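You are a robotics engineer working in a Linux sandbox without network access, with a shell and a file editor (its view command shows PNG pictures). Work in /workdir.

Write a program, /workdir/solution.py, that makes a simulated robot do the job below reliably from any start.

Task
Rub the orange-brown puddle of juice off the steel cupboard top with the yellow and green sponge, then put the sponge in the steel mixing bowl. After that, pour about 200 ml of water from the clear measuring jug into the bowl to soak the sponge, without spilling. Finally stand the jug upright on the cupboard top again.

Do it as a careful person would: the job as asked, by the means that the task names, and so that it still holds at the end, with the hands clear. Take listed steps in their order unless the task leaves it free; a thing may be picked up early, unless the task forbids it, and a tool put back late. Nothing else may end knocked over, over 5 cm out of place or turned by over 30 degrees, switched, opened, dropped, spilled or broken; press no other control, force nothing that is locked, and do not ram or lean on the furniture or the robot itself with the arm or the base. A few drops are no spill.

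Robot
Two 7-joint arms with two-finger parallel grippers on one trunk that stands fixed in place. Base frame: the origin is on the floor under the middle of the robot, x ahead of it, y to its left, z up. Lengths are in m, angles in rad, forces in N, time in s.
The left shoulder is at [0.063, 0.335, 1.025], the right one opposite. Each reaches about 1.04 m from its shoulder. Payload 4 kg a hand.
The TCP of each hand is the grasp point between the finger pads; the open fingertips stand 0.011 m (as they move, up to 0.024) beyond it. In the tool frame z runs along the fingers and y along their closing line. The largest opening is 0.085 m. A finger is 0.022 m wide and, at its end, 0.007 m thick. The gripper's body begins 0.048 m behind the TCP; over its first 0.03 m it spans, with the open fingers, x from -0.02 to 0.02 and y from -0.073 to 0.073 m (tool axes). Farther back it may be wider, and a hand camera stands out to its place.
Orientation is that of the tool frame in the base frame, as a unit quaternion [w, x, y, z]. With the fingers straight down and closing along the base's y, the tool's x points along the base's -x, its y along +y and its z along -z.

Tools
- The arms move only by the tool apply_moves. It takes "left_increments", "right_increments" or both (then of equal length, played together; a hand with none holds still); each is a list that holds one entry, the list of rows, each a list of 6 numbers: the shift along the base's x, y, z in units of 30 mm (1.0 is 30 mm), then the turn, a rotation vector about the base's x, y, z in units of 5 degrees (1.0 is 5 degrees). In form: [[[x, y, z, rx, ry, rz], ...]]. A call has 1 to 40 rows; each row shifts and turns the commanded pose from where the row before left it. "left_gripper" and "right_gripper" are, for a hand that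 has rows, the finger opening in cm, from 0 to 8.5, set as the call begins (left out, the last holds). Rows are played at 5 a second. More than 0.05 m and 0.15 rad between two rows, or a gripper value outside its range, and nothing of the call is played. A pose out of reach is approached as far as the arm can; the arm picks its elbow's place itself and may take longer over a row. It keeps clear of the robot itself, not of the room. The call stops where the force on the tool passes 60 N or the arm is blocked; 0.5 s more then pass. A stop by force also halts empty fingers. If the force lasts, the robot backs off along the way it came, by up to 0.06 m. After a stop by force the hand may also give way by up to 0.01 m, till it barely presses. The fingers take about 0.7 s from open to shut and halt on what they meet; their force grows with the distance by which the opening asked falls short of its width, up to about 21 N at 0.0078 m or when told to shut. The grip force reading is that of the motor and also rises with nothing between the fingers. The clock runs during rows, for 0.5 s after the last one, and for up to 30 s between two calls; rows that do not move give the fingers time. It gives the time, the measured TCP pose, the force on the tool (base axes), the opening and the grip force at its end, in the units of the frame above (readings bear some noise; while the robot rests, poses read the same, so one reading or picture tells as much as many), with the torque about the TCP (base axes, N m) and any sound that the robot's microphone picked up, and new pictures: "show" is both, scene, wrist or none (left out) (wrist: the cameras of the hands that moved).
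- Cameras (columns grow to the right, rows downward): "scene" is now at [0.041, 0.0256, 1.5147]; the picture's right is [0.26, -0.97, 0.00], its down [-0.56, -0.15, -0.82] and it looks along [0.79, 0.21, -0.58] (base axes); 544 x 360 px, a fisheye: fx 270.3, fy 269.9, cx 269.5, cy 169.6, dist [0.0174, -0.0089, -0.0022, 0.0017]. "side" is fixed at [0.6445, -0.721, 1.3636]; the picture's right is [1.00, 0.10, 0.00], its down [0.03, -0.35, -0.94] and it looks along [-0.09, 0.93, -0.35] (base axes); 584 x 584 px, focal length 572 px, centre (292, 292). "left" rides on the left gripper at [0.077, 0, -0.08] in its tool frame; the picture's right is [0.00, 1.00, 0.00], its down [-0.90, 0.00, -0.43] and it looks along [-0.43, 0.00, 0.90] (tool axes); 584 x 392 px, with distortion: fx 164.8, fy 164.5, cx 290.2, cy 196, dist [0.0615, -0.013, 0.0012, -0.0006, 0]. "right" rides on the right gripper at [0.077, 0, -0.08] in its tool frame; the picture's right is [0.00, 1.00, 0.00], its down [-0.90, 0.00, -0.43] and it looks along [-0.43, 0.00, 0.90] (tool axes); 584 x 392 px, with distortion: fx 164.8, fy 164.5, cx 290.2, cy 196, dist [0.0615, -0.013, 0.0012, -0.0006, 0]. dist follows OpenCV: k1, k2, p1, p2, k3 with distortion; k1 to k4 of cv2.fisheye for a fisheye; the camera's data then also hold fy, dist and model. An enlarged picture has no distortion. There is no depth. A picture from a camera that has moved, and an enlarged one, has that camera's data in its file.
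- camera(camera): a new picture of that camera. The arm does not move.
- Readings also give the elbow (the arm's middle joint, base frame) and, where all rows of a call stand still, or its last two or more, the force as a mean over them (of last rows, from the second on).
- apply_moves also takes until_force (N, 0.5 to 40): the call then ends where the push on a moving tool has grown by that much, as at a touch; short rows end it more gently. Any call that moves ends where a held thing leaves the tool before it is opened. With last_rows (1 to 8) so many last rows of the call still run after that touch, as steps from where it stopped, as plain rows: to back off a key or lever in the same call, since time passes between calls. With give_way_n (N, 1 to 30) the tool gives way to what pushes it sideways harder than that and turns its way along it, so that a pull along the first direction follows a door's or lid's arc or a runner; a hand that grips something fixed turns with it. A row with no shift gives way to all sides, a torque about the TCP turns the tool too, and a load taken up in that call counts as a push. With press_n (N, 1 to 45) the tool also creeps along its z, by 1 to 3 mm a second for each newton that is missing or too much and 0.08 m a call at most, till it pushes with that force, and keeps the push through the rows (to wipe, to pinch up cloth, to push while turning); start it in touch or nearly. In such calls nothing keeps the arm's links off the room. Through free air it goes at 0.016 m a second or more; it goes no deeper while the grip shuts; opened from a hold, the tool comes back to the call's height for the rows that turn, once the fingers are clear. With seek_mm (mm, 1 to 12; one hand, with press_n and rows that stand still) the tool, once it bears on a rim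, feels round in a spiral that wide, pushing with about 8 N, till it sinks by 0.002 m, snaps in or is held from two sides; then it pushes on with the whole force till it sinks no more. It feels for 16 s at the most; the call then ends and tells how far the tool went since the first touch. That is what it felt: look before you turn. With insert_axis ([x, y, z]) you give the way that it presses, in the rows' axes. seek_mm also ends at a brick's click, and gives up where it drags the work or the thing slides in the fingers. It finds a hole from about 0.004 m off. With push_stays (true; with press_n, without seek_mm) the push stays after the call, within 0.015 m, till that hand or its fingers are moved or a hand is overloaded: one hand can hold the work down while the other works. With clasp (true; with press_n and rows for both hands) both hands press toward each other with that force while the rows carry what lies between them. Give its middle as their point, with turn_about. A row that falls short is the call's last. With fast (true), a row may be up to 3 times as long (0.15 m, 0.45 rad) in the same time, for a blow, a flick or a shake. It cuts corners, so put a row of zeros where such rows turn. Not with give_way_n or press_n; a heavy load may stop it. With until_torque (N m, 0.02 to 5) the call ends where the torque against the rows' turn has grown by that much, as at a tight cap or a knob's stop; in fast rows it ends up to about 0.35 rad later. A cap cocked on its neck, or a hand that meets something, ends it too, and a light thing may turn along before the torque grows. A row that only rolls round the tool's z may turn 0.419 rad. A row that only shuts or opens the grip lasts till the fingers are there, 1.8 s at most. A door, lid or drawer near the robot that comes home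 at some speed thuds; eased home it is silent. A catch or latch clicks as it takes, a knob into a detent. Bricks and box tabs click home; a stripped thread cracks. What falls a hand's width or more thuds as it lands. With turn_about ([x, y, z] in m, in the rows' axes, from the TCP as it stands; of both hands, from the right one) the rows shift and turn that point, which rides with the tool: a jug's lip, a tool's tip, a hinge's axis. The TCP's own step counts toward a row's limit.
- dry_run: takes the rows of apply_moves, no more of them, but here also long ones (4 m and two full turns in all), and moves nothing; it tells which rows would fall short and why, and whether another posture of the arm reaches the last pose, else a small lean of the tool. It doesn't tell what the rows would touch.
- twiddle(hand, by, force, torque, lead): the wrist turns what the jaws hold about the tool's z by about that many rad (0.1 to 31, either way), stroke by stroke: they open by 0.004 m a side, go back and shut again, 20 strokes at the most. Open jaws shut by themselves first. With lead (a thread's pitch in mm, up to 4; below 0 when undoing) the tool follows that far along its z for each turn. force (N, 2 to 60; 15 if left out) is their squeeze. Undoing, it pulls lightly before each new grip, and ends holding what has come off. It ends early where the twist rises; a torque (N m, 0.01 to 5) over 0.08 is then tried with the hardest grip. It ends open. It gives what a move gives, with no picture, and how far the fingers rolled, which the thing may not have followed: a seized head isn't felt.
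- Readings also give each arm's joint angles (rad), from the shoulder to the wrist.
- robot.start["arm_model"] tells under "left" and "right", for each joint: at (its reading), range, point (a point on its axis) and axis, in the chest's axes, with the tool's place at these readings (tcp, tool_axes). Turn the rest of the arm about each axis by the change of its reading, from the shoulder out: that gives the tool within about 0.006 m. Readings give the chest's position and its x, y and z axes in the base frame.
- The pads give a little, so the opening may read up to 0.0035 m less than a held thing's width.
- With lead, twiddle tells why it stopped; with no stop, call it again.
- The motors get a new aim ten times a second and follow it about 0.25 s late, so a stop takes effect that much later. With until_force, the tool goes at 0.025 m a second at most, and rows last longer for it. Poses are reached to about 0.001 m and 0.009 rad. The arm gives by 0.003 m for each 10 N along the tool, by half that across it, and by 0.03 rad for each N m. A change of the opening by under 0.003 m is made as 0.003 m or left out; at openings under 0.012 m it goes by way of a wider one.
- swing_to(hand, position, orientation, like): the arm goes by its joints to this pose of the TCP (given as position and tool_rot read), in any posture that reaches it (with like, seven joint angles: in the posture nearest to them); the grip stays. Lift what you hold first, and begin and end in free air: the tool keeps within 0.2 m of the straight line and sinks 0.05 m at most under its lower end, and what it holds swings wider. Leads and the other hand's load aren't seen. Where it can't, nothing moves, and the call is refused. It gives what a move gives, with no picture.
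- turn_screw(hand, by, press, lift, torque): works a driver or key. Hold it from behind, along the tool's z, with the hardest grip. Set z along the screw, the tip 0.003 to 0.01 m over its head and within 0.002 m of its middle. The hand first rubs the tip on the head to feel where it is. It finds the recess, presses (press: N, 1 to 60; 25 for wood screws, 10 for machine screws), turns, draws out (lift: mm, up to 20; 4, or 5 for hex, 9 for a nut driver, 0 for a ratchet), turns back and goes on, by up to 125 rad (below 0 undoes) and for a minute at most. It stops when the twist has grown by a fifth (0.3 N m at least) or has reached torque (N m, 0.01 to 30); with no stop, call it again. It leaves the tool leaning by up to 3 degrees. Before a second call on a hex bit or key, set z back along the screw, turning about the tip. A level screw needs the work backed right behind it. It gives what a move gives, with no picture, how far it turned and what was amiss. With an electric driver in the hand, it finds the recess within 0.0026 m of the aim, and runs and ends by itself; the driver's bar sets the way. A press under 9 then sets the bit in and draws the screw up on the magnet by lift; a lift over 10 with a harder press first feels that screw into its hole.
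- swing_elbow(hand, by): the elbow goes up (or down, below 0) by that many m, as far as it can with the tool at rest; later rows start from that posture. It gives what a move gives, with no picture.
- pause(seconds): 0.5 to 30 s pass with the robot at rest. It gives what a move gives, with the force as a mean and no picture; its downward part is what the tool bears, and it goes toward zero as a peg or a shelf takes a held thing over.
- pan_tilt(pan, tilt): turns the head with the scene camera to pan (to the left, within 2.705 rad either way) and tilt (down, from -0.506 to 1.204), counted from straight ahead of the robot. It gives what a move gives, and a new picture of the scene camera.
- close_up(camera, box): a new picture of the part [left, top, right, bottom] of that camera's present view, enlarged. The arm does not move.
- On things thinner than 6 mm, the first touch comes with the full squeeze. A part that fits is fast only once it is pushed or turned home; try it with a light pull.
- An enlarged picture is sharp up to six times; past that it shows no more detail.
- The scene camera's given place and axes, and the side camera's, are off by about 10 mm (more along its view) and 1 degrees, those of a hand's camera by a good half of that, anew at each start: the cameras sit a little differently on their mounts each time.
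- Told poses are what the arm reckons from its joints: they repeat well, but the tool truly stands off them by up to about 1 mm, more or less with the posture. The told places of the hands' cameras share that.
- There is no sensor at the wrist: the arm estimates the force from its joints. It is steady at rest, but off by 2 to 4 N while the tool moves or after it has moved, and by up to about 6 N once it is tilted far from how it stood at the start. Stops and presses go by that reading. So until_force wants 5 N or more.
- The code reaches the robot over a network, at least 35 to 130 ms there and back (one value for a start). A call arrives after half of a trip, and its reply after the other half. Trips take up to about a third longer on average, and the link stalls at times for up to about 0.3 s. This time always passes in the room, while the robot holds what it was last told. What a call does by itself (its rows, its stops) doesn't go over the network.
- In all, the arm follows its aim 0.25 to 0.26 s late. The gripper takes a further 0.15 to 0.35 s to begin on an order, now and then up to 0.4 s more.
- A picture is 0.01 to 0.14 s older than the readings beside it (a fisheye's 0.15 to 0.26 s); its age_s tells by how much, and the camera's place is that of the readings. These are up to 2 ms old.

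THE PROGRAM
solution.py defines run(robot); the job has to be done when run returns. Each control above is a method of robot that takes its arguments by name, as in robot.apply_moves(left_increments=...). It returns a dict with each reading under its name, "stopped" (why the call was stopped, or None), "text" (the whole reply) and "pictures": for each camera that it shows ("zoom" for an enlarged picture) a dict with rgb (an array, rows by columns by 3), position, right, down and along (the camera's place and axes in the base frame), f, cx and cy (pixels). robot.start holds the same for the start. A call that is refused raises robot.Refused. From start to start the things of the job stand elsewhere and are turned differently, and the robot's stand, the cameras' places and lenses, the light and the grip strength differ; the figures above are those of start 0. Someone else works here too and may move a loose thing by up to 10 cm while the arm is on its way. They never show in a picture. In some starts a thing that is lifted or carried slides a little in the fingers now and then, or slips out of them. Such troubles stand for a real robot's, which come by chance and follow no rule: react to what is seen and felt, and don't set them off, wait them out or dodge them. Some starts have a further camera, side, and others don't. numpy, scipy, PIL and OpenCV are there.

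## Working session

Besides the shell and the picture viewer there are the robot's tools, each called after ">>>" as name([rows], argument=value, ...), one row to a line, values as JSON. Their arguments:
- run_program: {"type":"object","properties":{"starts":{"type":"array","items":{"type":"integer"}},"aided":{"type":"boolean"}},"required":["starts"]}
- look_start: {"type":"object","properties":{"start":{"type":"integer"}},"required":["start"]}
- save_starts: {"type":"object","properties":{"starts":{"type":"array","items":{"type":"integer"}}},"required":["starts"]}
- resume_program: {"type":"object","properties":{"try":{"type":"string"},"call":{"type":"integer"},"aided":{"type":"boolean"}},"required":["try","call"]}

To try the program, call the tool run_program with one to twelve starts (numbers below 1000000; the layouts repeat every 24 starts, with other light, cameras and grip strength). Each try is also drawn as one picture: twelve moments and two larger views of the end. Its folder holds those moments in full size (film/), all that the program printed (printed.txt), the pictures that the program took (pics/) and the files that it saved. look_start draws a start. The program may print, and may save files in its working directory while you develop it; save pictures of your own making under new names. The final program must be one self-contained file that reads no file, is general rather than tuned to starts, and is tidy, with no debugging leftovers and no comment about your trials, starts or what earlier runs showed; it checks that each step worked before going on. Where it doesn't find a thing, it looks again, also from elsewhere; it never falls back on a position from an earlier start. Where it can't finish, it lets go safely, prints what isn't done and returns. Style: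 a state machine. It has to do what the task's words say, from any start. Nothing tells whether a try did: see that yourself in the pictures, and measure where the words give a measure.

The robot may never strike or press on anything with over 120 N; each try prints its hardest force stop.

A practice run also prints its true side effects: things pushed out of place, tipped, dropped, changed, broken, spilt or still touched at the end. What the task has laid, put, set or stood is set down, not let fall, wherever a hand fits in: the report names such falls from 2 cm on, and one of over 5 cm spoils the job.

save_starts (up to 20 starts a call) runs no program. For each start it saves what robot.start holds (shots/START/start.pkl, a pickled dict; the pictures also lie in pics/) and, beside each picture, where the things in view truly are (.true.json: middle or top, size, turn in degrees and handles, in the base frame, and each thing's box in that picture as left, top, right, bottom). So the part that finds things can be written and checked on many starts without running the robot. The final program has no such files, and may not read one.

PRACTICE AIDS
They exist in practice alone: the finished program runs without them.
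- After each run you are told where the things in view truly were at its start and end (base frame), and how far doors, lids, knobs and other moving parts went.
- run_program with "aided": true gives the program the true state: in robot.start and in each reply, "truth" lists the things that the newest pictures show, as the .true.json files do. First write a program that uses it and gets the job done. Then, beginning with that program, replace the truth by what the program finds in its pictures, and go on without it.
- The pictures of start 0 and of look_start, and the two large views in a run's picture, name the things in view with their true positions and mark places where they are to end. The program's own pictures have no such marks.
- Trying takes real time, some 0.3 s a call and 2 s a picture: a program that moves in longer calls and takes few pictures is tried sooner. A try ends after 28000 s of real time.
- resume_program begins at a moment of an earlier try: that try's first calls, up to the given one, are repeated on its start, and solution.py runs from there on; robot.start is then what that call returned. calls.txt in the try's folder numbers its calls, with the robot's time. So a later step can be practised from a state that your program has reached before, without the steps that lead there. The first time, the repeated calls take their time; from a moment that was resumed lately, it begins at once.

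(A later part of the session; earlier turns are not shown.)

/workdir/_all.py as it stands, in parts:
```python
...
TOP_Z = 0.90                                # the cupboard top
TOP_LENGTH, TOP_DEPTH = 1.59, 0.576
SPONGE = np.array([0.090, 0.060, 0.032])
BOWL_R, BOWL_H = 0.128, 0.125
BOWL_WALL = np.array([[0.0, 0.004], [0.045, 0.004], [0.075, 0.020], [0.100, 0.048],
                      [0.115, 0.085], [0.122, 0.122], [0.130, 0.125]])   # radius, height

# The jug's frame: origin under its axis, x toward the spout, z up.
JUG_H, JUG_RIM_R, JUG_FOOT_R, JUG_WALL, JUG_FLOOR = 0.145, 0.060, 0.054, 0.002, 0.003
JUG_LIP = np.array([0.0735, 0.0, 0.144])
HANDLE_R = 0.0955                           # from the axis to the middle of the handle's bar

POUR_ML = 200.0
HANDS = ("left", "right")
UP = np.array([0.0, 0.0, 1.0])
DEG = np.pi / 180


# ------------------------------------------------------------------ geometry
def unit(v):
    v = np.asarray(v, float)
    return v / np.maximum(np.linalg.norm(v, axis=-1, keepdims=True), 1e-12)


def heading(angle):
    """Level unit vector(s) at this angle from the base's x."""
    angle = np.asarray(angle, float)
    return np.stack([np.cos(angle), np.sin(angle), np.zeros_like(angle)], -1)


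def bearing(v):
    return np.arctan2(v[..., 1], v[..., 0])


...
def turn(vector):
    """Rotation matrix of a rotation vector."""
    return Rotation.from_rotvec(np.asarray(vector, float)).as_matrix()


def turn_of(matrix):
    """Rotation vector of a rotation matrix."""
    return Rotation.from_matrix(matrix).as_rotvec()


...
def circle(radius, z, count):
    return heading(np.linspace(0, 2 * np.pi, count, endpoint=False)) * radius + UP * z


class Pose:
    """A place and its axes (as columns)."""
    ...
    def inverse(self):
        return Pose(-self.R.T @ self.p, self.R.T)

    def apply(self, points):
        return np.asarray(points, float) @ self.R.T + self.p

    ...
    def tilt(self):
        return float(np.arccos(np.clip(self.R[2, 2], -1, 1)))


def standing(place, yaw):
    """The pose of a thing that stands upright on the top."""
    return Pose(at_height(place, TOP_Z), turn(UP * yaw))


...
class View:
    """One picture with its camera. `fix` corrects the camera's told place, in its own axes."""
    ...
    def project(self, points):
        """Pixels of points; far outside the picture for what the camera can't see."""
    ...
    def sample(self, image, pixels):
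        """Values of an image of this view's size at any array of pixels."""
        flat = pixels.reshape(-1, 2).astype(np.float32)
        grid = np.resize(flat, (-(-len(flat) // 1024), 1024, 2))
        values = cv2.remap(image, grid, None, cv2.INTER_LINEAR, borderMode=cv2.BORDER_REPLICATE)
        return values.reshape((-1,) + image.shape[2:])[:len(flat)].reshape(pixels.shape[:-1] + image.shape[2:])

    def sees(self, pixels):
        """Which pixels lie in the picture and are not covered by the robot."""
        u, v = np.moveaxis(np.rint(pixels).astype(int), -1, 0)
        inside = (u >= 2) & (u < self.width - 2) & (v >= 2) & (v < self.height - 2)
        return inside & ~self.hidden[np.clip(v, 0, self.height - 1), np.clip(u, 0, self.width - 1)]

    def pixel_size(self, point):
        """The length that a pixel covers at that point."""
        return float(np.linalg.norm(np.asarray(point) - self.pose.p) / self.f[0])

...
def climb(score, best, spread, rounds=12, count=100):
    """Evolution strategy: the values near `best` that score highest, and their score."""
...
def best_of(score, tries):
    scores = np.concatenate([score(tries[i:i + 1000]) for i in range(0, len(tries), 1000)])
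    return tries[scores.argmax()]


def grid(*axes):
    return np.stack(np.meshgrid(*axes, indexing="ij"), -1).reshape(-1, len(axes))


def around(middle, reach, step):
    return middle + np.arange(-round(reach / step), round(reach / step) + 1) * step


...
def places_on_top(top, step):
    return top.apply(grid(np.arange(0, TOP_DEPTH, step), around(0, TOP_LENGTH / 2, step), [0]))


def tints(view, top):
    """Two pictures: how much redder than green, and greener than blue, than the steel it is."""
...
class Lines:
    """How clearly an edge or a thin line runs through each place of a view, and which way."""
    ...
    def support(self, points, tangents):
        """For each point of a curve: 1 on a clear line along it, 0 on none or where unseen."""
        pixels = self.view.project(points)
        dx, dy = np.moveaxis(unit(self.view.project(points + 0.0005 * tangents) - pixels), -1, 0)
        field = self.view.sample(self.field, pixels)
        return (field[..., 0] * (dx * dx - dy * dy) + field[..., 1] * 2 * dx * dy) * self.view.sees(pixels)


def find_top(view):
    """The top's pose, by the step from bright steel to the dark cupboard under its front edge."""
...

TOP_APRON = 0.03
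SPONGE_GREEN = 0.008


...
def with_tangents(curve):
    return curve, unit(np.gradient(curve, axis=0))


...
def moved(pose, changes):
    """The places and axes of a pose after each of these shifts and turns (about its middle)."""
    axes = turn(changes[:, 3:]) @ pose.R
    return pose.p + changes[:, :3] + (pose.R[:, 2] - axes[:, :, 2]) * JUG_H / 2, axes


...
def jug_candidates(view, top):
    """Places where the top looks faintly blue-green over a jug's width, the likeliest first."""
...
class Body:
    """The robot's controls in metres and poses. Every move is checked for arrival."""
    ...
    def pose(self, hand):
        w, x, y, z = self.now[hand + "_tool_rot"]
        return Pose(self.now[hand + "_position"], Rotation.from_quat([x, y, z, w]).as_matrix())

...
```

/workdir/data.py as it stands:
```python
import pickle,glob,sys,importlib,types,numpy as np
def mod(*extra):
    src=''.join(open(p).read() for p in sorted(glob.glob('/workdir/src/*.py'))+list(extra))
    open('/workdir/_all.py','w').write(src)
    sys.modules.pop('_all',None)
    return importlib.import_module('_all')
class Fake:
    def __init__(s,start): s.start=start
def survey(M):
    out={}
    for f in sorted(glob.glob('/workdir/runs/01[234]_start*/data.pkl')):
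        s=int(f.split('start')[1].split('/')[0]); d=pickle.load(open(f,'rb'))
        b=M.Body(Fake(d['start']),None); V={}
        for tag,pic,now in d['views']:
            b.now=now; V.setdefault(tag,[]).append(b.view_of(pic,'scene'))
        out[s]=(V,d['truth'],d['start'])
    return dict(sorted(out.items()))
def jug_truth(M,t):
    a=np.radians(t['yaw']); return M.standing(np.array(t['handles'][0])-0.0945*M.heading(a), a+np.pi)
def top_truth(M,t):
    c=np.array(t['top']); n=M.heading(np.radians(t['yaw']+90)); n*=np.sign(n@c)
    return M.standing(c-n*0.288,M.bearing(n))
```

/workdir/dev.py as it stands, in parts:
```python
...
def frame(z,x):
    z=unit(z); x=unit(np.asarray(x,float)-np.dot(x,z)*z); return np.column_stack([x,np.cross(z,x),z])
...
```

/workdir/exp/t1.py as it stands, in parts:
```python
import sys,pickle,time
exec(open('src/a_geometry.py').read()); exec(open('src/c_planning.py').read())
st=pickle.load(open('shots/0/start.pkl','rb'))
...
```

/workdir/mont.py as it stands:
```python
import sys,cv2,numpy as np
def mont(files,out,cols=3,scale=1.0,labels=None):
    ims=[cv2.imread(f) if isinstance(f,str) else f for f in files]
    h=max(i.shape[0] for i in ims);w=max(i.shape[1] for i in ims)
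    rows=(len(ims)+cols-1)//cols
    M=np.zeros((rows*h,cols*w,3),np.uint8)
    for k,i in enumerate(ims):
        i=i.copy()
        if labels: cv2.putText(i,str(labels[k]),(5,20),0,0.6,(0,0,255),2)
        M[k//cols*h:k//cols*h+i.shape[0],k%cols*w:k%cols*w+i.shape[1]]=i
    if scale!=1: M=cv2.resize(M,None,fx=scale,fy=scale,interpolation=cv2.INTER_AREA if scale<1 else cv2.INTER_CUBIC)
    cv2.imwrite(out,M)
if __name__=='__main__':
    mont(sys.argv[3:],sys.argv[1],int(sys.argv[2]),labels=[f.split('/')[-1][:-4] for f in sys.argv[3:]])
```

View /workdir/v/m.png

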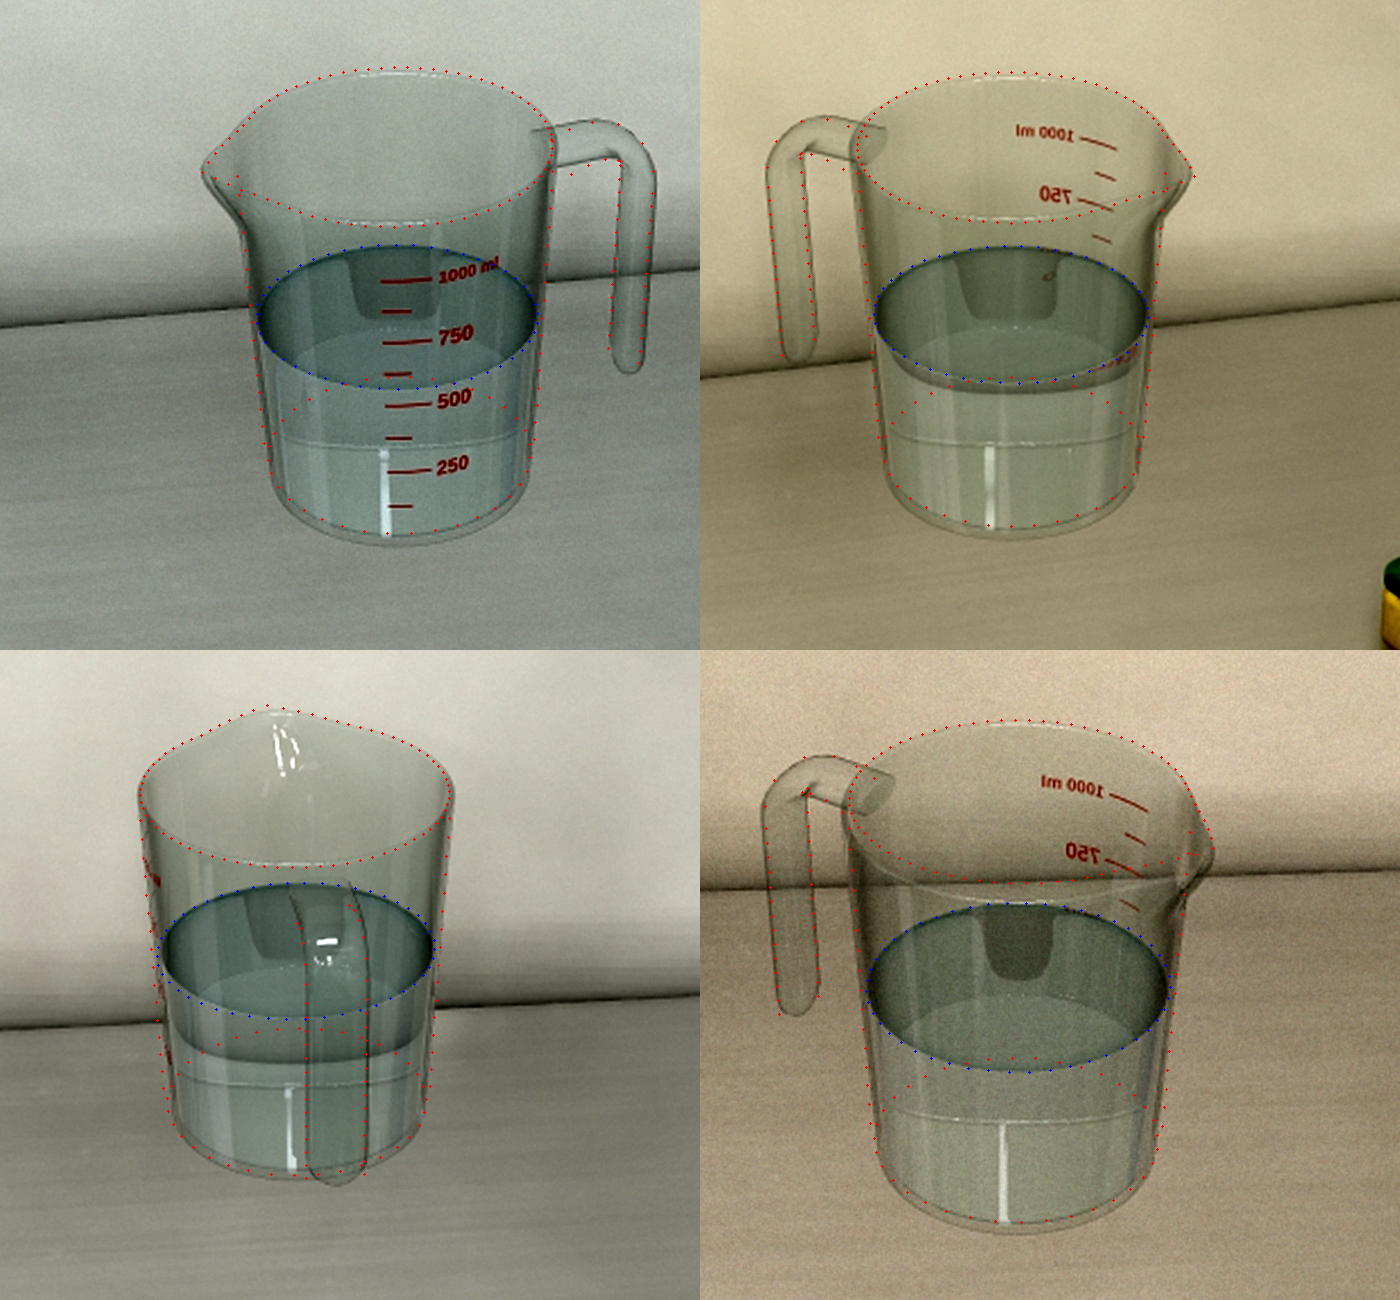

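```bash
cd /workdir && cat > exp/v6.py <<'EOF'
import sys,time,pickle; sys.path.insert(0,'/workdir')
import data,cv2,numpy as np
from mont import mont
M=data.mod(); D=data.survey(M)
from _all import *
np.set_printoptions(precision=1,suppress=True,linewidth=200)
names='rimr rimz sw so sp sz sil0 sil1 footr footz flr flz w0 w1 a0 a1 cr cz r0 r1 hw ht'.split()
S=dict(rimr=.059,rimz=.1445,sw=.55,so=.014,sp=1.5,sz=0,sil0=.0535,sil1=.06,footr=.052,footz=0.0005,flr=.051,flz=.005,w0=.052,w1=.058,a0=.128,a1=.133,cr=.0945,cz=.128,r0=.0968,r1=.0942,hw=.011,ht=.0055)
def outline(eye,S):
    g=type('G',(),S); angles=np.linspace(-np.pi,np.pi,120,endpoint=False)
    spout=np.cos(np.minimum(np.abs(angles)/g.sw,1)*np.pi/2)**(2*g.sp)
    C=[heading(angles)*(g.rimr+g.so*spout)[:,None]+UP*(g.rimz+g.sz*spout)[:,None]]
    near=heading(bearing(eye)+np.linspace(-1.35,1.35,30))
    C+=[near*g.footr+UP*g.footz, near*g.flr+UP*g.flz]
    hs=np.linspace(.012,.11,20); R=lambda z:g.sil0+(g.sil1-g.sil0)*z/.145
    line=np.array([[-r,0,z] for r,z in [(r,g.a0+(g.a1-g.a0)*(r-.064)/.022) for r in np.linspace(.064,.086,6)]+[(g.cr,g.cz)]+[(g.r1+(g.r0-g.r1)*(z-.03)/.085,z) for z in np.linspace(.118,.035,20)]])
    for side in(-1,1):
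        graze=np.arccos(min(R(eye[2])/np.hypot(eye[0],eye[1]),1))
        C.append(heading(bearing(eye)+side*graze)*R(hs)[:,None]+UP*hs[:,None])
        m,al=with_tangents(line); o=unit(np.cross(al,eye-m)); wide=g.hw*np.array([0,1,0]); thin=g.ht*np.cross(al,[0,1,0])
        a,b=(o@wide)[:,None],(o*thin).sum(1)[:,None]; C.append(m+side*(a*wide+b*thin)/np.hypot(a,b))
    return [np.vstack(p) for p in zip(*map(with_tangents,C))]
ring=heading(np.linspace(0,2*np.pi,72,endpoint=False))
def pts(eye,S,level):
    p,t=outline(eye,S); level=np.atleast_1d(level)[:,None,None]
    w=ring*(S['w0']+(S['w1']-S['w0'])*level/.145)+UP*level
    return np.concatenate([np.broadcast_to(p,(len(w),)+p.shape),w],1),np.vstack([t,np.cross(UP,ring)])
def fit(L,P,level,spread,rounds=12):
    eye=P.inverse().apply(L.view.pose.p)
    def score(c):
        p,R=moved(P,c[:,:6]); X,t=pts(eye,S,c[:,6]); Rt=R.transpose(0,2,1)
        return L.support(X@Rt+p[:,None],t@Rt).mean(1)-0.01*((1-R[:,2,2])*2/DEG**2)
    c,f=climb(score,np.r_[np.zeros(6),level],spread,rounds); p,R=moved(P,c[None,:6]); return Pose(p[0],R[0]),c[6],f
st={}
for s in D:
    V,T,_=D[s]; v=V['head'][1]; top=M.find_top(v); J=data.jug_truth(M,T['measuring jug']); z=V['jug'][0]
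    P=standing(jug_candidates(v,top)[0][:3],J.yaw); P,lv,f=fit(Lines(z,8),P,.066,[.01,.01,.004,0,0,.02,.008])
    P,lv,f=fit(Lines(z,3),P,lv,[.003,.003,.002,0,0,.02,.002]); st[s]=[z,P,lv,J]
for it,blur in enumerate((2.5,2,1.5,1.2,1.0,1.0)):
    Ls={s:Lines(st[s][0],blur) for s in st}; fs=[]
    for s in st:
        st[s][1],st[s][2],f=fit(Ls[s],st[s][1],st[s][2],[.002,.002,.001,.004,.004,.02,.0005],16); fs.append(f)
    def total(S):
        t=0
        for s,(z,P,lv,J) in st.items():
            X,T=pts(P.inverse().apply(z.pose.p),S,lv); t+=Ls[s].support(P.apply(X[0]),T@P.R.T).mean()
        return t/len(st)
    for n in names:
        if n in('sil1',): continue
        d={'sw':.03,'sp':.1}.get(n,.0003); c=S[n]+d*np.arange(-3,4); S[n]=float(c[np.argmax([total({**S,n:x}) for x in c])])
    print(round(np.mean(fs),3),round(total(S),3),{k:round(v,4) for k,v in S.items()})
E=np.array([np.r_[(P.p-J.p)*1000,np.degrees(turn_of(P.R@J.R.T)),lv*1000] for z,P,lv,J in st.values()]); print(E.mean(0),E.std(0)); print(E[:,5]); print(E[:,6]); print(np.round(fs,2)*100)
pickle.dump((S,{s:(v[1].p,v[1].R,v[2]) for s,v in st.items()}),open('v/jugfit.pkl','wb'))
ims=[]
for s in map(int,sys.argv[1:]):
    z,P,lv,J=st[s]; im=z.rgb[:,:,::-1].astype(float); im=np.clip((im-np.median(im))*2.5+140,0,255).astype(np.uint8); im=cv2.resize(im,None,fx=1.8,fy=1.8,interpolation=cv2.INTER_CUBIC)
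    for p in z.project(P.apply(pts(P.inverse().apply(z.pose.p),S,lv)[0][0]))[::2]: cv2.circle(im,tuple(np.rint((p+.5)*1.8-.5).astype(int)),1,(255,0,0),-1)
    ims.append(im[120:850,100:930])
mont(ims,'v/m.png',2)
EOF
python3 exp/v6.py 2 22
```

```text
0.449 0.495 {'rimr': 0.0599, 'rimz': 0.1451, 'sw': 0.64, 'so': 0.0131, 'sp': 1.5, 'sz': -0.0003, 'sil0': 0.0526, 'sil1': 0.06, 'footr': 0.0523, 'footz': -0.0001, 'flr': 0.0519, 'flz': 0.0041, 'w0': 0.0511, 'w1': 0.0571, 'a0': 0.1289, 'a1': 0.133, 'cr': 0.0936, 'cz': 0.1271, 'r0': 0.0971, 'r1': 0.0942, 'hw': 0.011, 'ht': 0.0052}
0.533 0.56 {'rimr': 0.0608, 'rimz': 0.1448, 'sw': 0.61, 'so': 0.0125, 'sp': 1.4, 'sz': 0.0, 'sil0': 0.0517, 'sil1': 0.06, 'footr': 0.0526, 'footz': -0.0004, 'flr': 0.0525, 'flz': 0.0044, 'w0': 0.0502, 'w1': 0.0565, 'a0': 0.1298, 'a1': 0.1333, 'cr': 0.0933, 'cz': 0.1262, 'r0': 0.0974, 'r1': 0.0945, 'hw': 0.0113, 'ht': 0.0052}
0.605 0.615 {'rimr': 0.0611, 'rimz': 0.1445, 'sw': 0.58, 'so': 0.0122, 'sp': 1.3, 'sz': 0.0003, 'sil0': 0.0514, 'sil1': 0.06, 'footr': 0.0523, 'footz': -0.001, 'flr': 0.0525, 'flz': 0.005, 'w0': 0.0502, 'w1': 0.0565, 'a0': 0.1307, 'a1': 0.1327, 'cr': 0.0933, 'cz': 0.1262, 'r0': 0.0977, 'r1': 0.0945, 'hw': 0.0113, 'ht': 0.0052}
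0.648 0.658 {'rimr': 0.0611, 'rimz': 0.1445, 'sw': 0.58, 'so': 0.0119, 'sp': 1.3, 'sz': 0.0003, 'sil0': 0.0517, 'sil1': 0.06, 'footr': 0.052, 'footz': -0.0013, 'flr': 0.0525, 'flz': 0.0053, 'w0': 0.0502, 'w1': 0.0565, 'a0': 0.1316, 'a1': 0.1321, 'cr': 0.0933, 'cz': 0.1265, 'r0': 0.0977, 'r1': 0.0945, 'hw': 0.0113, 'ht': 0.0055}
0.68 0.688 {'rimr': 0.0611, 'rimz': 0.1445, 'sw': 0.58, 'so': 0.0119, 'sp': 1.3, 'sz': 0.0003, 'sil0': 0.0517, 'sil1': 0.06, 'footr': 0.052, 'footz': -0.0013, 'flr': 0.0525, 'flz': 0.0056, 'w0': 0.0502, 'w1': 0.0565, 'a0': 0.1325, 'a1': 0.1321, 'cr': 0.0933, 'cz': 0.1265, 'r0': 0.0977, 'r1': 0.0945, 'hw': 0.0113, 'ht': 0.0055}
0.682 0.689 {'rimr': 0.0611, 'rimz': 0.1445, 'sw': 0.58, 'so': 0.0119, 'sp': 1.3, 'sz': 0.0003, 'sil0': 0.0517, 'sil1': 0.06, 'footr': 0.052, 'footz': -0.0013, 'flr': 0.0525, 'flz': 0.0056, 'w0': 0.0502, 'w1': 0.0565, 'a0': 0.1331, 'a1': 0.1324, 'cr': 0.0936, 'cz': 0.1265, 'r0': 0.0977, 'r1': 0.0945, 'hw': 0.0113, 'ht': 0.0055}
[13.2 -3.8 -8.6 -0.1 -0.3  0.1 69.3] [14.1 12.7  8.6  0.6  0.5  1.   6.4]
[ 0.3 -2.   1.  -1.5  0.4 -0.4 -0.8 -0.2 -0.5  0.3 -0.1  2.5  0.6 -0.2  0.5 -0.9  0.5  1.5  1.3  1.2  1.  -1.5 -0.5 -0.9]
[74.1 75.8 70.7 75.5 60.8 60.8 66.3 59.1 76.2 71.1 71.6 77.3 72.8 62.2 72.1 76.9 74.8 58.  62.2 77.5 63.8 71.4 69.8 62.1]
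[70. 68. 68. 71. 68. 62. 72. 61. 73. 70. 73. 76. 70. 69. 57. 63. 71. 63. 71. 71. 61. 64. 78. 66.]
```

View /workdir/v/m.png

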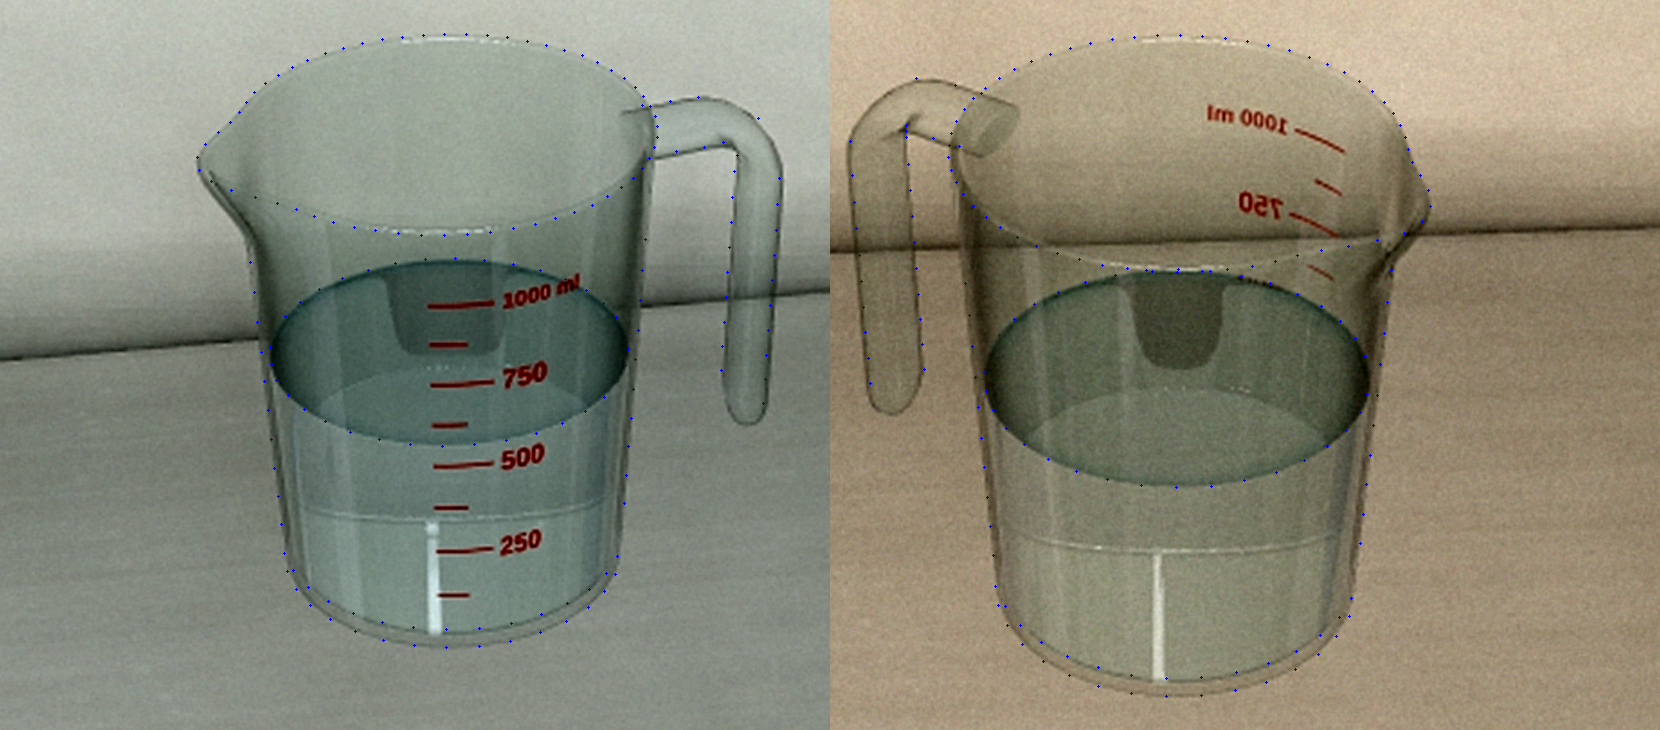

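```bash
cd /workdir && python3 - <<'EOF'
s=open('src/a_geometry.py').read()
a=s.index("# The jug's frame"); b=s.index("POUR_ML")
s=s[:a]+'''# The jug's frame: origin under its axis, x toward the spout, z up.
JUG_H, JUG_RIM_R = 0.144, 0.060
JUG_OUTSIDE, JUG_INSIDE = (0.057, 0.0510), (0.0435, 0.0495)     # radius as a polynomial of the height
JUG_FLOOR = 0.005
JUG_LIP = np.array([0.072, 0.0, JUG_H])
SPOUT_HALF_ANGLE = 0.58
HANDLE_HALF_WIDTH, HANDLE_HALF_THICKNESS = 0.011, 0.0054
HANDLE_LINE = np.array([(-r, 0, 0.132) for r in np.linspace(0.063, 0.085, 6)] + [(-0.0924, 0, 0.126)]
                       + [(-0.0922 - 0.0365 * z, 0, z) for z in np.linspace(0.118, 0.035, 20)])

'''+s[b:]
s=s.replace("TOP_LENGTH, TOP_DEPTH = 1.59, 0.576","TOP_LENGTH, TOP_DEPTH, TOP_APRON = 1.59, 0.576, 0.03")
s=s.replace("SPONGE = np.array([0.090, 0.060, 0.032])\n","SPONGE = np.array([0.090, 0.060, 0.032])\nSPONGE_GREEN = 0.008                        # the green layer begins so far above the middle\n")
open('src/a_geometry.py','w').write(s)
s=open('src/b_vision.py').read()
s=s[:s.index("\n\nTOP_APRON = ")]
open('src/b_vision.py','w').write(s)
EOF
cat > src/b_vision2.py <<'EOF'


def jug_candidates(view, top):
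    """Places where the top looks faintly blue-green over a jug's width, the likeliest first."""
    red, yellow = tints(view, top)
    glassy = np.where((red > -0.13) & (np.abs(yellow) < 0.035), np.clip(-red, -0.03, 0.04), -0.02)
    glassy = cv2.GaussianBlur(glassy.astype(np.float32), (0, 0), 1.0)
    places = places_on_top(top, 0.008)
    toward = unit((view.pose.p - places) * [1, 1, 0])[:, None]

    def tint(body):
        pixels = view.project(places[:, None] + toward * body[:, :1] + np.cross(UP, toward) * body[:, 1:2]
                              + UP * body[:, 2:])
        return view.sample(glassy, pixels) * view.sees(pixels)

    inside = tint(grid([-0.03, 0.03], [-0.035, 0, 0.035], [0.005, 0.03, 0.055]))
    outside = tint(np.vstack([grid([0], [-0.075, 0.075], [0.005, 0.035, 0.065]), grid([0.07], [-0.02, 0.02], [0])]))
    scores, found = inside.mean(1) - 0.7 * np.maximum(outside, 0).mean(1), []
    while len(found) < 3 and scores.max() > 0.005:
        found.append(places[scores.argmax()])
        scores[np.linalg.norm(places - found[-1], axis=1) < 0.1] = 0
    return found


def with_tangents(curves):
    return np.vstack(curves), np.vstack([unit(np.gradient(curve, axis=0)) for curve in curves])


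def jug_body_lines(eye):
    """The foot and the two sides as they show from `eye`, all in the jug's frame."""
    graze = np.arccos(min(np.polyval(JUG_OUTSIDE, eye[2]) / np.hypot(eye[0], eye[1]), 1))
    near = heading(bearing(eye) + 0.9 * np.linspace(-graze, graze, 24))
    heights = np.linspace(0.012, 0.11, 20)[:, None]
    return [near * 0.0513, near * 0.0518 + UP * 0.0068] \
        + [heading(bearing(eye) + side) * np.polyval(JUG_OUTSIDE, heights) + UP * heights for side in (-graze, graze)]


def jug_turning_lines(eye):
    """The rim with its spout and the handle's two outlines: what changes as the jug turns."""
    angles = np.linspace(-np.pi, np.pi, 96, endpoint=False)
    spout = np.cos(np.minimum(np.abs(angles) / SPOUT_HALF_ANGLE, 1) * np.pi / 2) ** 2.6
    rim = heading(angles) * (JUG_RIM_R + (JUG_LIP[0] - JUG_RIM_R) * spout)[:, None] + UP * JUG_H
    along = with_tangents([HANDLE_LINE])[1]
    outward = np.cross(along, eye - HANDLE_LINE)
    wide, thin = HANDLE_HALF_WIDTH * np.array([0, 1, 0]), HANDLE_HALF_THICKNESS * np.cross(along, [0, 1, 0])
    a, b = (outward @ wide)[:, None], (outward * thin).sum(1)[:, None]
    return [rim] + [HANDLE_LINE + side * (a * wide + b * thin) / np.hypot(a, b) for side in (-1, 1)]


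def water_support(lines, centres, levels):
    ring = circle(1, 0, 72)
    radii = np.polyval(JUG_INSIDE, levels)[:, None, None]
    return lines.support(centres[:, None] + ring * radii, np.cross(UP, ring))


class Jug:
    """The jug's pose, the water's height on its axis, and how well each was seen (0 to 1)."""

    def __init__(self, pose, level, fit=0.0, water_fit=0.0):
        self.pose, self.level, self.fit, self.water_fit = pose, level, fit, water_fit


def fit_jug(view, guess, shift, rise, tilt, any_yaw=False):
    """Fits the jug's lines to the view. The guessed pose may be off by about shift, rise, tilt."""
    pose, level, middle = guess, None, UP * JUG_H / 2
    pixel = view.pixel_size(guess.apply(middle))
    for blur in (max(shift / 2.5, 0.002), 0.0016, 0.0006):
        lines = Lines(view, max(blur / pixel, 1.0))
        if any_yaw and level is not None:
            turned = [pose * Pose([0, 0, 0], turn(UP * yaw)) for yaw in around(0, np.pi, 2 * DEG)]
            pose, any_yaw = max(turned, key=lambda p: jug_turn_support(lines, p)), False
        eye = pose.inverse().apply(view.pose.p)
        turning = [circle(JUG_RIM_R, JUG_H, 96)] if any_yaw else jug_turning_lines(eye)
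        points, tangents = with_tangents(jug_body_lines(eye) + turning)
        levels = np.arange(0.012, 0.125, 0.0005)
        level = levels[water_support(lines, pose.apply(UP * levels[:, None]), levels).sum(1).argmax()]

        def placed(tries):
            R = turn(tries[:, 3:6]) @ pose.R
            return pose.apply(middle) + tries[:, :3] - R @ middle, R

        def score(tries):
            p, R = placed(tries)
            solid = lines.support(points @ R.transpose(0, 2, 1) + p[:, None], tangents @ R.transpose(0, 2, 1))
            water = water_support(lines, p + R[:, :, 2] * tries[:, 6:], tries[:, 6])
            strain = ((p[:, 2] - guess.p[2]) / rise) ** 2 + ((R[:, :, 2] - guess.R[:, 2]) ** 2).sum(1) / tilt ** 2
            return np.hstack([solid, water]).mean(1) - 0.006 * strain

        lean = min(tilt, 10 * blur)
        spread = [2.5 * blur, 2.5 * blur, min(rise, 2 * blur), lean, lean, 0 if any_yaw else 12 * blur, 2 * blur]
        best, _ = climb(score, [0, 0, 0, 0, 0, 0, level], spread, 16, 140)
        pose, level = Pose(*(part[0] for part in placed(best[None]))), best[6]

    def seen_share(where):
        return max(view.sees(view.project(where)).mean(), 0.4)

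    surface = pose.apply(UP * level)
    return Jug(pose, level, lines.support(pose.apply(points), tangents @ pose.R.T).mean() / seen_share(pose.apply(points)),
               water_support(lines, surface[None], np.array([level])).mean() / seen_share(surface + circle(0.052, 0, 36)))


def jug_turn_support(lines, pose):
    points, tangents = with_tangents(jug_turning_lines(pose.inverse().apply(lines.view.pose.p)))
    return lines.support(pose.apply(points), tangents @ pose.R.T).sum()


def water_volume(level):
    """What the upright jug holds up to that height."""
    slope, radius = JUG_INSIDE
    return 1e6 * np.pi * ((radius + slope * level) ** 3 - (radius + slope * JUG_FLOOR) ** 3) / (3 * slope)


def hand_camera_fix(view, tool):
    """How a hand camera truly sits, by where the edges of the open fingers' pads show."""
    curves = []
    for side in (-1, 1):
        inner, outer, tip, heel = side * 0.0425, side * 0.0495, 0.011, -0.026
        for start, end in (((0.011, inner, heel), (0.011, inner, 0.006)), ((0.011, outer, heel), (0.011, outer, 0.006)),
                           ((-0.011, inner, heel), (-0.011, inner, 0.003)), ((-0.006, inner, tip), (0.006, inner, tip)),
                           ((-0.011, inner, heel), (0.011, inner, heel)), ((0.011, inner, heel), (0.011, outer, heel))):
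            curves.append(tool.apply(np.linspace(start, end, 10)))
    points, tangents = with_tangents(curves)

    def support(lines):
        return lambda shifts: lines.support(points - (shifts @ view.told.R.T)[:, None], tangents).mean(1)

    rough = best_of(support(Lines(view, 2.0, 6.0)), grid(*[around(0, 0.012, 0.0015)] * 3))
    shift, fit = climb(support(Lines(view, 0.8, 6.0)), rough, [0.001] * 3, 8)
    return Pose(shift), fit
EOF
cat > exp/v7.py <<'EOF'
import sys,time; sys.path.insert(0,'/workdir')
import data,cv2,numpy as np,lib
from mont import mont
M=data.mod(); D=data.survey(M)
from _all import *
np.set_printoptions(precision=1,suppress=True,linewidth=200)
E=[]
for s in D:
    V,T,_=D[s]; v=V['head'][1]; top=M.find_top(v); J=data.jug_truth(M,T['measuring jug']); z=V['jug'][0]; t0=time.time()
    j=fit_jug(z,standing(jug_candidates(v,top)[0],0),0.01,0.012,1*DEG,True); P=j.pose
    E.append(np.r_[(P.p-J.p)*1000,np.degrees(turn_of(P.R@J.R.T)),j.level*1000,j.fit*100,j.water_fit*100,water_volume(j.level),time.time()-t0])
E=np.array(E); print(E.mean(0),E.std(0)); print(E[:,5:10].T)
F=[];ims=[]
for s in range(24):
  for h in HANDS:
    st=lib.start(s); b=M.Body(data.Fake(st),None); v=View(st['pictures'][h],h); T=b.pose(h); fix,fit=hand_camera_fix(v,T); F.append(np.r_[fix.p*1000,fit*100])
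    if (s,h) in ((0,'right'),(3,'left')):
        v=View(st['pictures'][h],h,fix); x0,y0,k=120,205,4
        im=cv2.resize(v.rgb[y0:y0+150,x0:x0+340,::-1],None,fx=k,fy=k,interpolation=cv2.INTER_CUBIC); im=(255*(im/255.)**0.6).astype(np.uint8)
        for P in grid([-.011,.011],[-.0495,-.0425,.0425,.0495],[.011,-.026]):
            cv2.circle(im,tuple(((v.project(T.apply(P))-[x0,y0]+0.5)*k).astype(int)),2,(0,0,255),-1)
        ims.append(im)
F=np.array(F); print(F.mean(0),F.std(0),np.abs(F).max(0),np.sort(F[:,3])); mont(ims,'v/m.png',1)
EOF
python3 exp/v7.py
```

```text
[  2.3  -3.1  -1.5  -0.1  -0.5   0.1  69.6  65.2  72.4 531.1   0.6] [14.4 12.   8.4  0.6  0.5  1.   6.2  5.3  6.3 53.8  0. ]
[[ -0.8  -1.9   0.9  -1.4   0.4  -0.3  -0.4  -0.2  -0.4   0.7  -0.    2.6   0.6   0.9   0.2  -0.9   0.5   1.6   0.5   0.3   1.   -1.7  -0.3   0.9]
 [ 74.5  75.5  70.8  75.5  62.7  61.3  66.7  59.4  76.4  71.6  72.2  77.4  73.2  62.4  72.4  77.2  75.1  58.4  62.5  77.7  64.1  71.7  70.1  62.4]
 [ 64.9  65.1  66.8  67.2  63.7  58.1  70.9  59.4  70.6  69.4  67.4  73.3  67.7  68.6  54.7  58.8  69.8  58.5  67.5  68.3  57.8  59.7  74.9  61.3]
 [ 77.4  63.7  71.3  74.3  74.5  72.7  75.5  57.   77.1  71.8  82.6  75.3  73.   63.2  66.4  70.6  73.   71.6  76.4  70.3  62.   72.6  84.7  79.3]
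 [572.8 581.5 540.8 582.1 471.1 459.  505.1 443.3 589.9 548.  552.8 599.  561.9 468.7 554.9 596.9 578.1 434.4 469.5 600.8 483.4 549.1 535.2 468.8]]
[-0.2  0.2  0.8 59.8] [3.2 3.8 6.4 2.3] [ 7.1  9.3 16.7 64.6] [55.4 55.9 56.  56.4 56.5 56.6 56.6 56.9 57.1 57.1 57.8 58.  58.4 58.7 58.9 59.  59.1 59.1 59.1 59.2 59.3 59.4 59.5 59.5 59.5 59.6 60.  60.3 60.4 60.5 61.2 61.4 61.5 61.5 61.7 61.8 61.9 62.1 62.1
 62.1 62.2 62.2 62.3 62.7 62.9 63.3 63.4 64.6]
```

View /workdir/v/m.png

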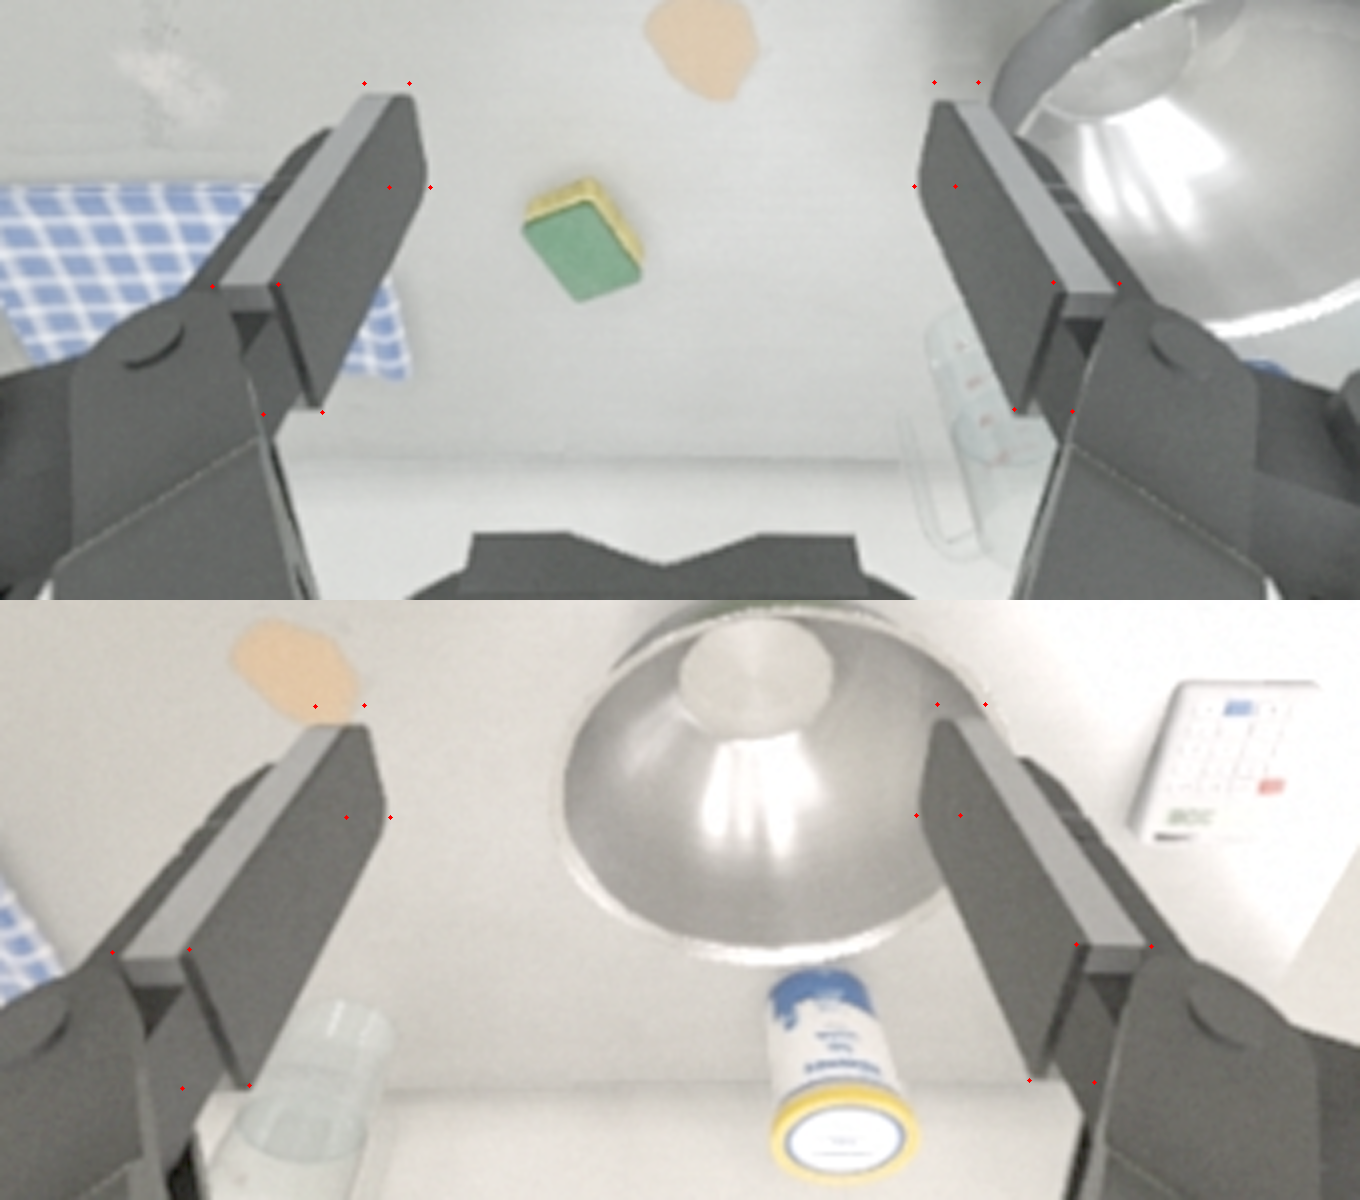

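```bash
cd /workdir && cat > exp/v8.py <<'EOF'
import sys,time; sys.path.insert(0,'/workdir')
import data,cv2,numpy as np,lib
from mont import mont
M=data.mod()
from _all import *
np.set_printoptions(precision=2,suppress=True,linewidth=200)
S=dict(inner=.0425,outer=.0485,outer2=.0485,tip=.011,heel=-.026,hw=.011,ch=.0095,step=.005)
def model(S):
    g=type('G',(),S); C=[]
    for side in(-1,1):
        i,o,o2=side*g.inner,side*g.outer,side*g.outer2
        for a,b,n in(((g.hw,i,g.heel),(g.hw,i,.004),14),((g.hw,o,g.heel),(g.hw,o2,.004),14),((-g.hw,i,g.heel),(-g.hw,i,.002),14),((-.005,i,g.tip),(.005,i,g.tip),8),
                   ((-g.hw*.9,i,g.heel),(g.hw*.9,i,g.heel),12),((g.hw,i+side*.001,g.heel),(g.hw,o-side*.001,g.heel),6),((g.hw-.002,i+side*.001,g.ch),(g.hw-.002,o-side*.001,g.ch),6)):
            C.append(np.linspace(a,b,n))
    return with_tangents(C)
def sup(L,T,S,c):
    X,t=model(S); cam=L.view.told; loc=cam.inverse()*T; X=loc.apply(X); t=t@loc.R.T
    R=turn(c[:,3:]); return L.support(cam.apply((X-c[:,None,:3])@R),t@R@cam.R.T).mean(1)
st=[]
for s in range(24):
  for h in HANDS:
    d=lib.start(s); b=M.Body(data.Fake(d),None); v=View(d['pictures'][h],h); T=b.pose(h); L=Lines(v,2.0,6.0)
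    c=best_of(lambda c:sup(L,T,S,c),grid(around(0,.012,.0015),around(0,.012,.0015),around(0,.021,.003),[0],[0],[0])); st.append([Lines(v,0.7,6.0),T,c])
for it in range(4):
    fs=[]
    for e in st:
        e[2],f=climb(lambda c:sup(e[0],e[1],S,c)-0.002*((c[:,3:]/(.5*DEG))**2).sum(1),e[2],[.0005,.0005,.001,.004,.004,.006],14); fs.append(f)
    for n in('outer','outer2','heel','ch','hw','tip'):
        c=S[n]+.0002*np.arange(-3,4); S[n]=float(c[np.argmax([np.mean([sup(L,T,{**S,n:x},c0[None])[0] for L,T,c0 in st]) for x in c])])
    C=np.array([e[2] for e in st])*[1e3,1e3,1e3,57.3,57.3,57.3]; print(np.mean(fs).round(3),np.min(fs).round(3),{k:round(v,4) for k,v in S.items()},C.mean(0),C.std(0))
print(np.abs(C).max(0))
L,T,c=st[1]; v=L.view; v.pose=v.told*Pose(c[:3],turn(c[3:])); x0,y0,k=120,215,4
im=cv2.resize(v.rgb[y0:y0+110,x0:x0+340,::-1],None,fx=k,fy=k,interpolation=cv2.INTER_CUBIC); im=(255*(im/255.)**0.6).astype(np.uint8)
for P in model(S)[0]: cv2.circle(im,tuple(np.rint((v.project(T.apply(P))-[x0,y0]+0.5)*k-.5).astype(int)),1,(0,0,255),-1)
cv2.imwrite('v/m.png',im)
EOF
python3 exp/v8.py
```

```text
0.743 0.686 {'inner': 0.0425, 'outer': 0.0483, 'outer2': 0.0481, 'tip': 0.011, 'heel': -0.026, 'hw': 0.011, 'ch': 0.0095, 'step': 0.005} [-0.36 -0.25  1.52 -0.65  0.07 -0.03] [3.12 3.6  6.12 0.23 0.2  0.3 ]
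0.751 0.694 {'inner': 0.0425, 'outer': 0.0483, 'outer2': 0.0479, 'tip': 0.011, 'heel': -0.026, 'hw': 0.011, 'ch': 0.0095, 'step': 0.005} [-0.34 -0.18  1.63 -0.67  0.07 -0.02] [3.1  3.59 6.11 0.23 0.21 0.3 ]
0.752 0.696 {'inner': 0.0425, 'outer': 0.0483, 'outer2': 0.0479, 'tip': 0.011, 'heel': -0.026, 'hw': 0.011, 'ch': 0.0095, 'step': 0.005} [-0.36 -0.21  1.68 -0.7   0.07 -0.02] [3.1  3.59 6.11 0.23 0.21 0.31]
0.752 0.696 {'inner': 0.0425, 'outer': 0.0483, 'outer2': 0.0479, 'tip': 0.011, 'heel': -0.026, 'hw': 0.011, 'ch': 0.0095, 'step': 0.005} [-0.36 -0.21  1.68 -0.71  0.07 -0.02] [3.1  3.57 6.11 0.23 0.21 0.31]
[ 6.42  8.85 15.94  1.14  0.69  0.72]
```

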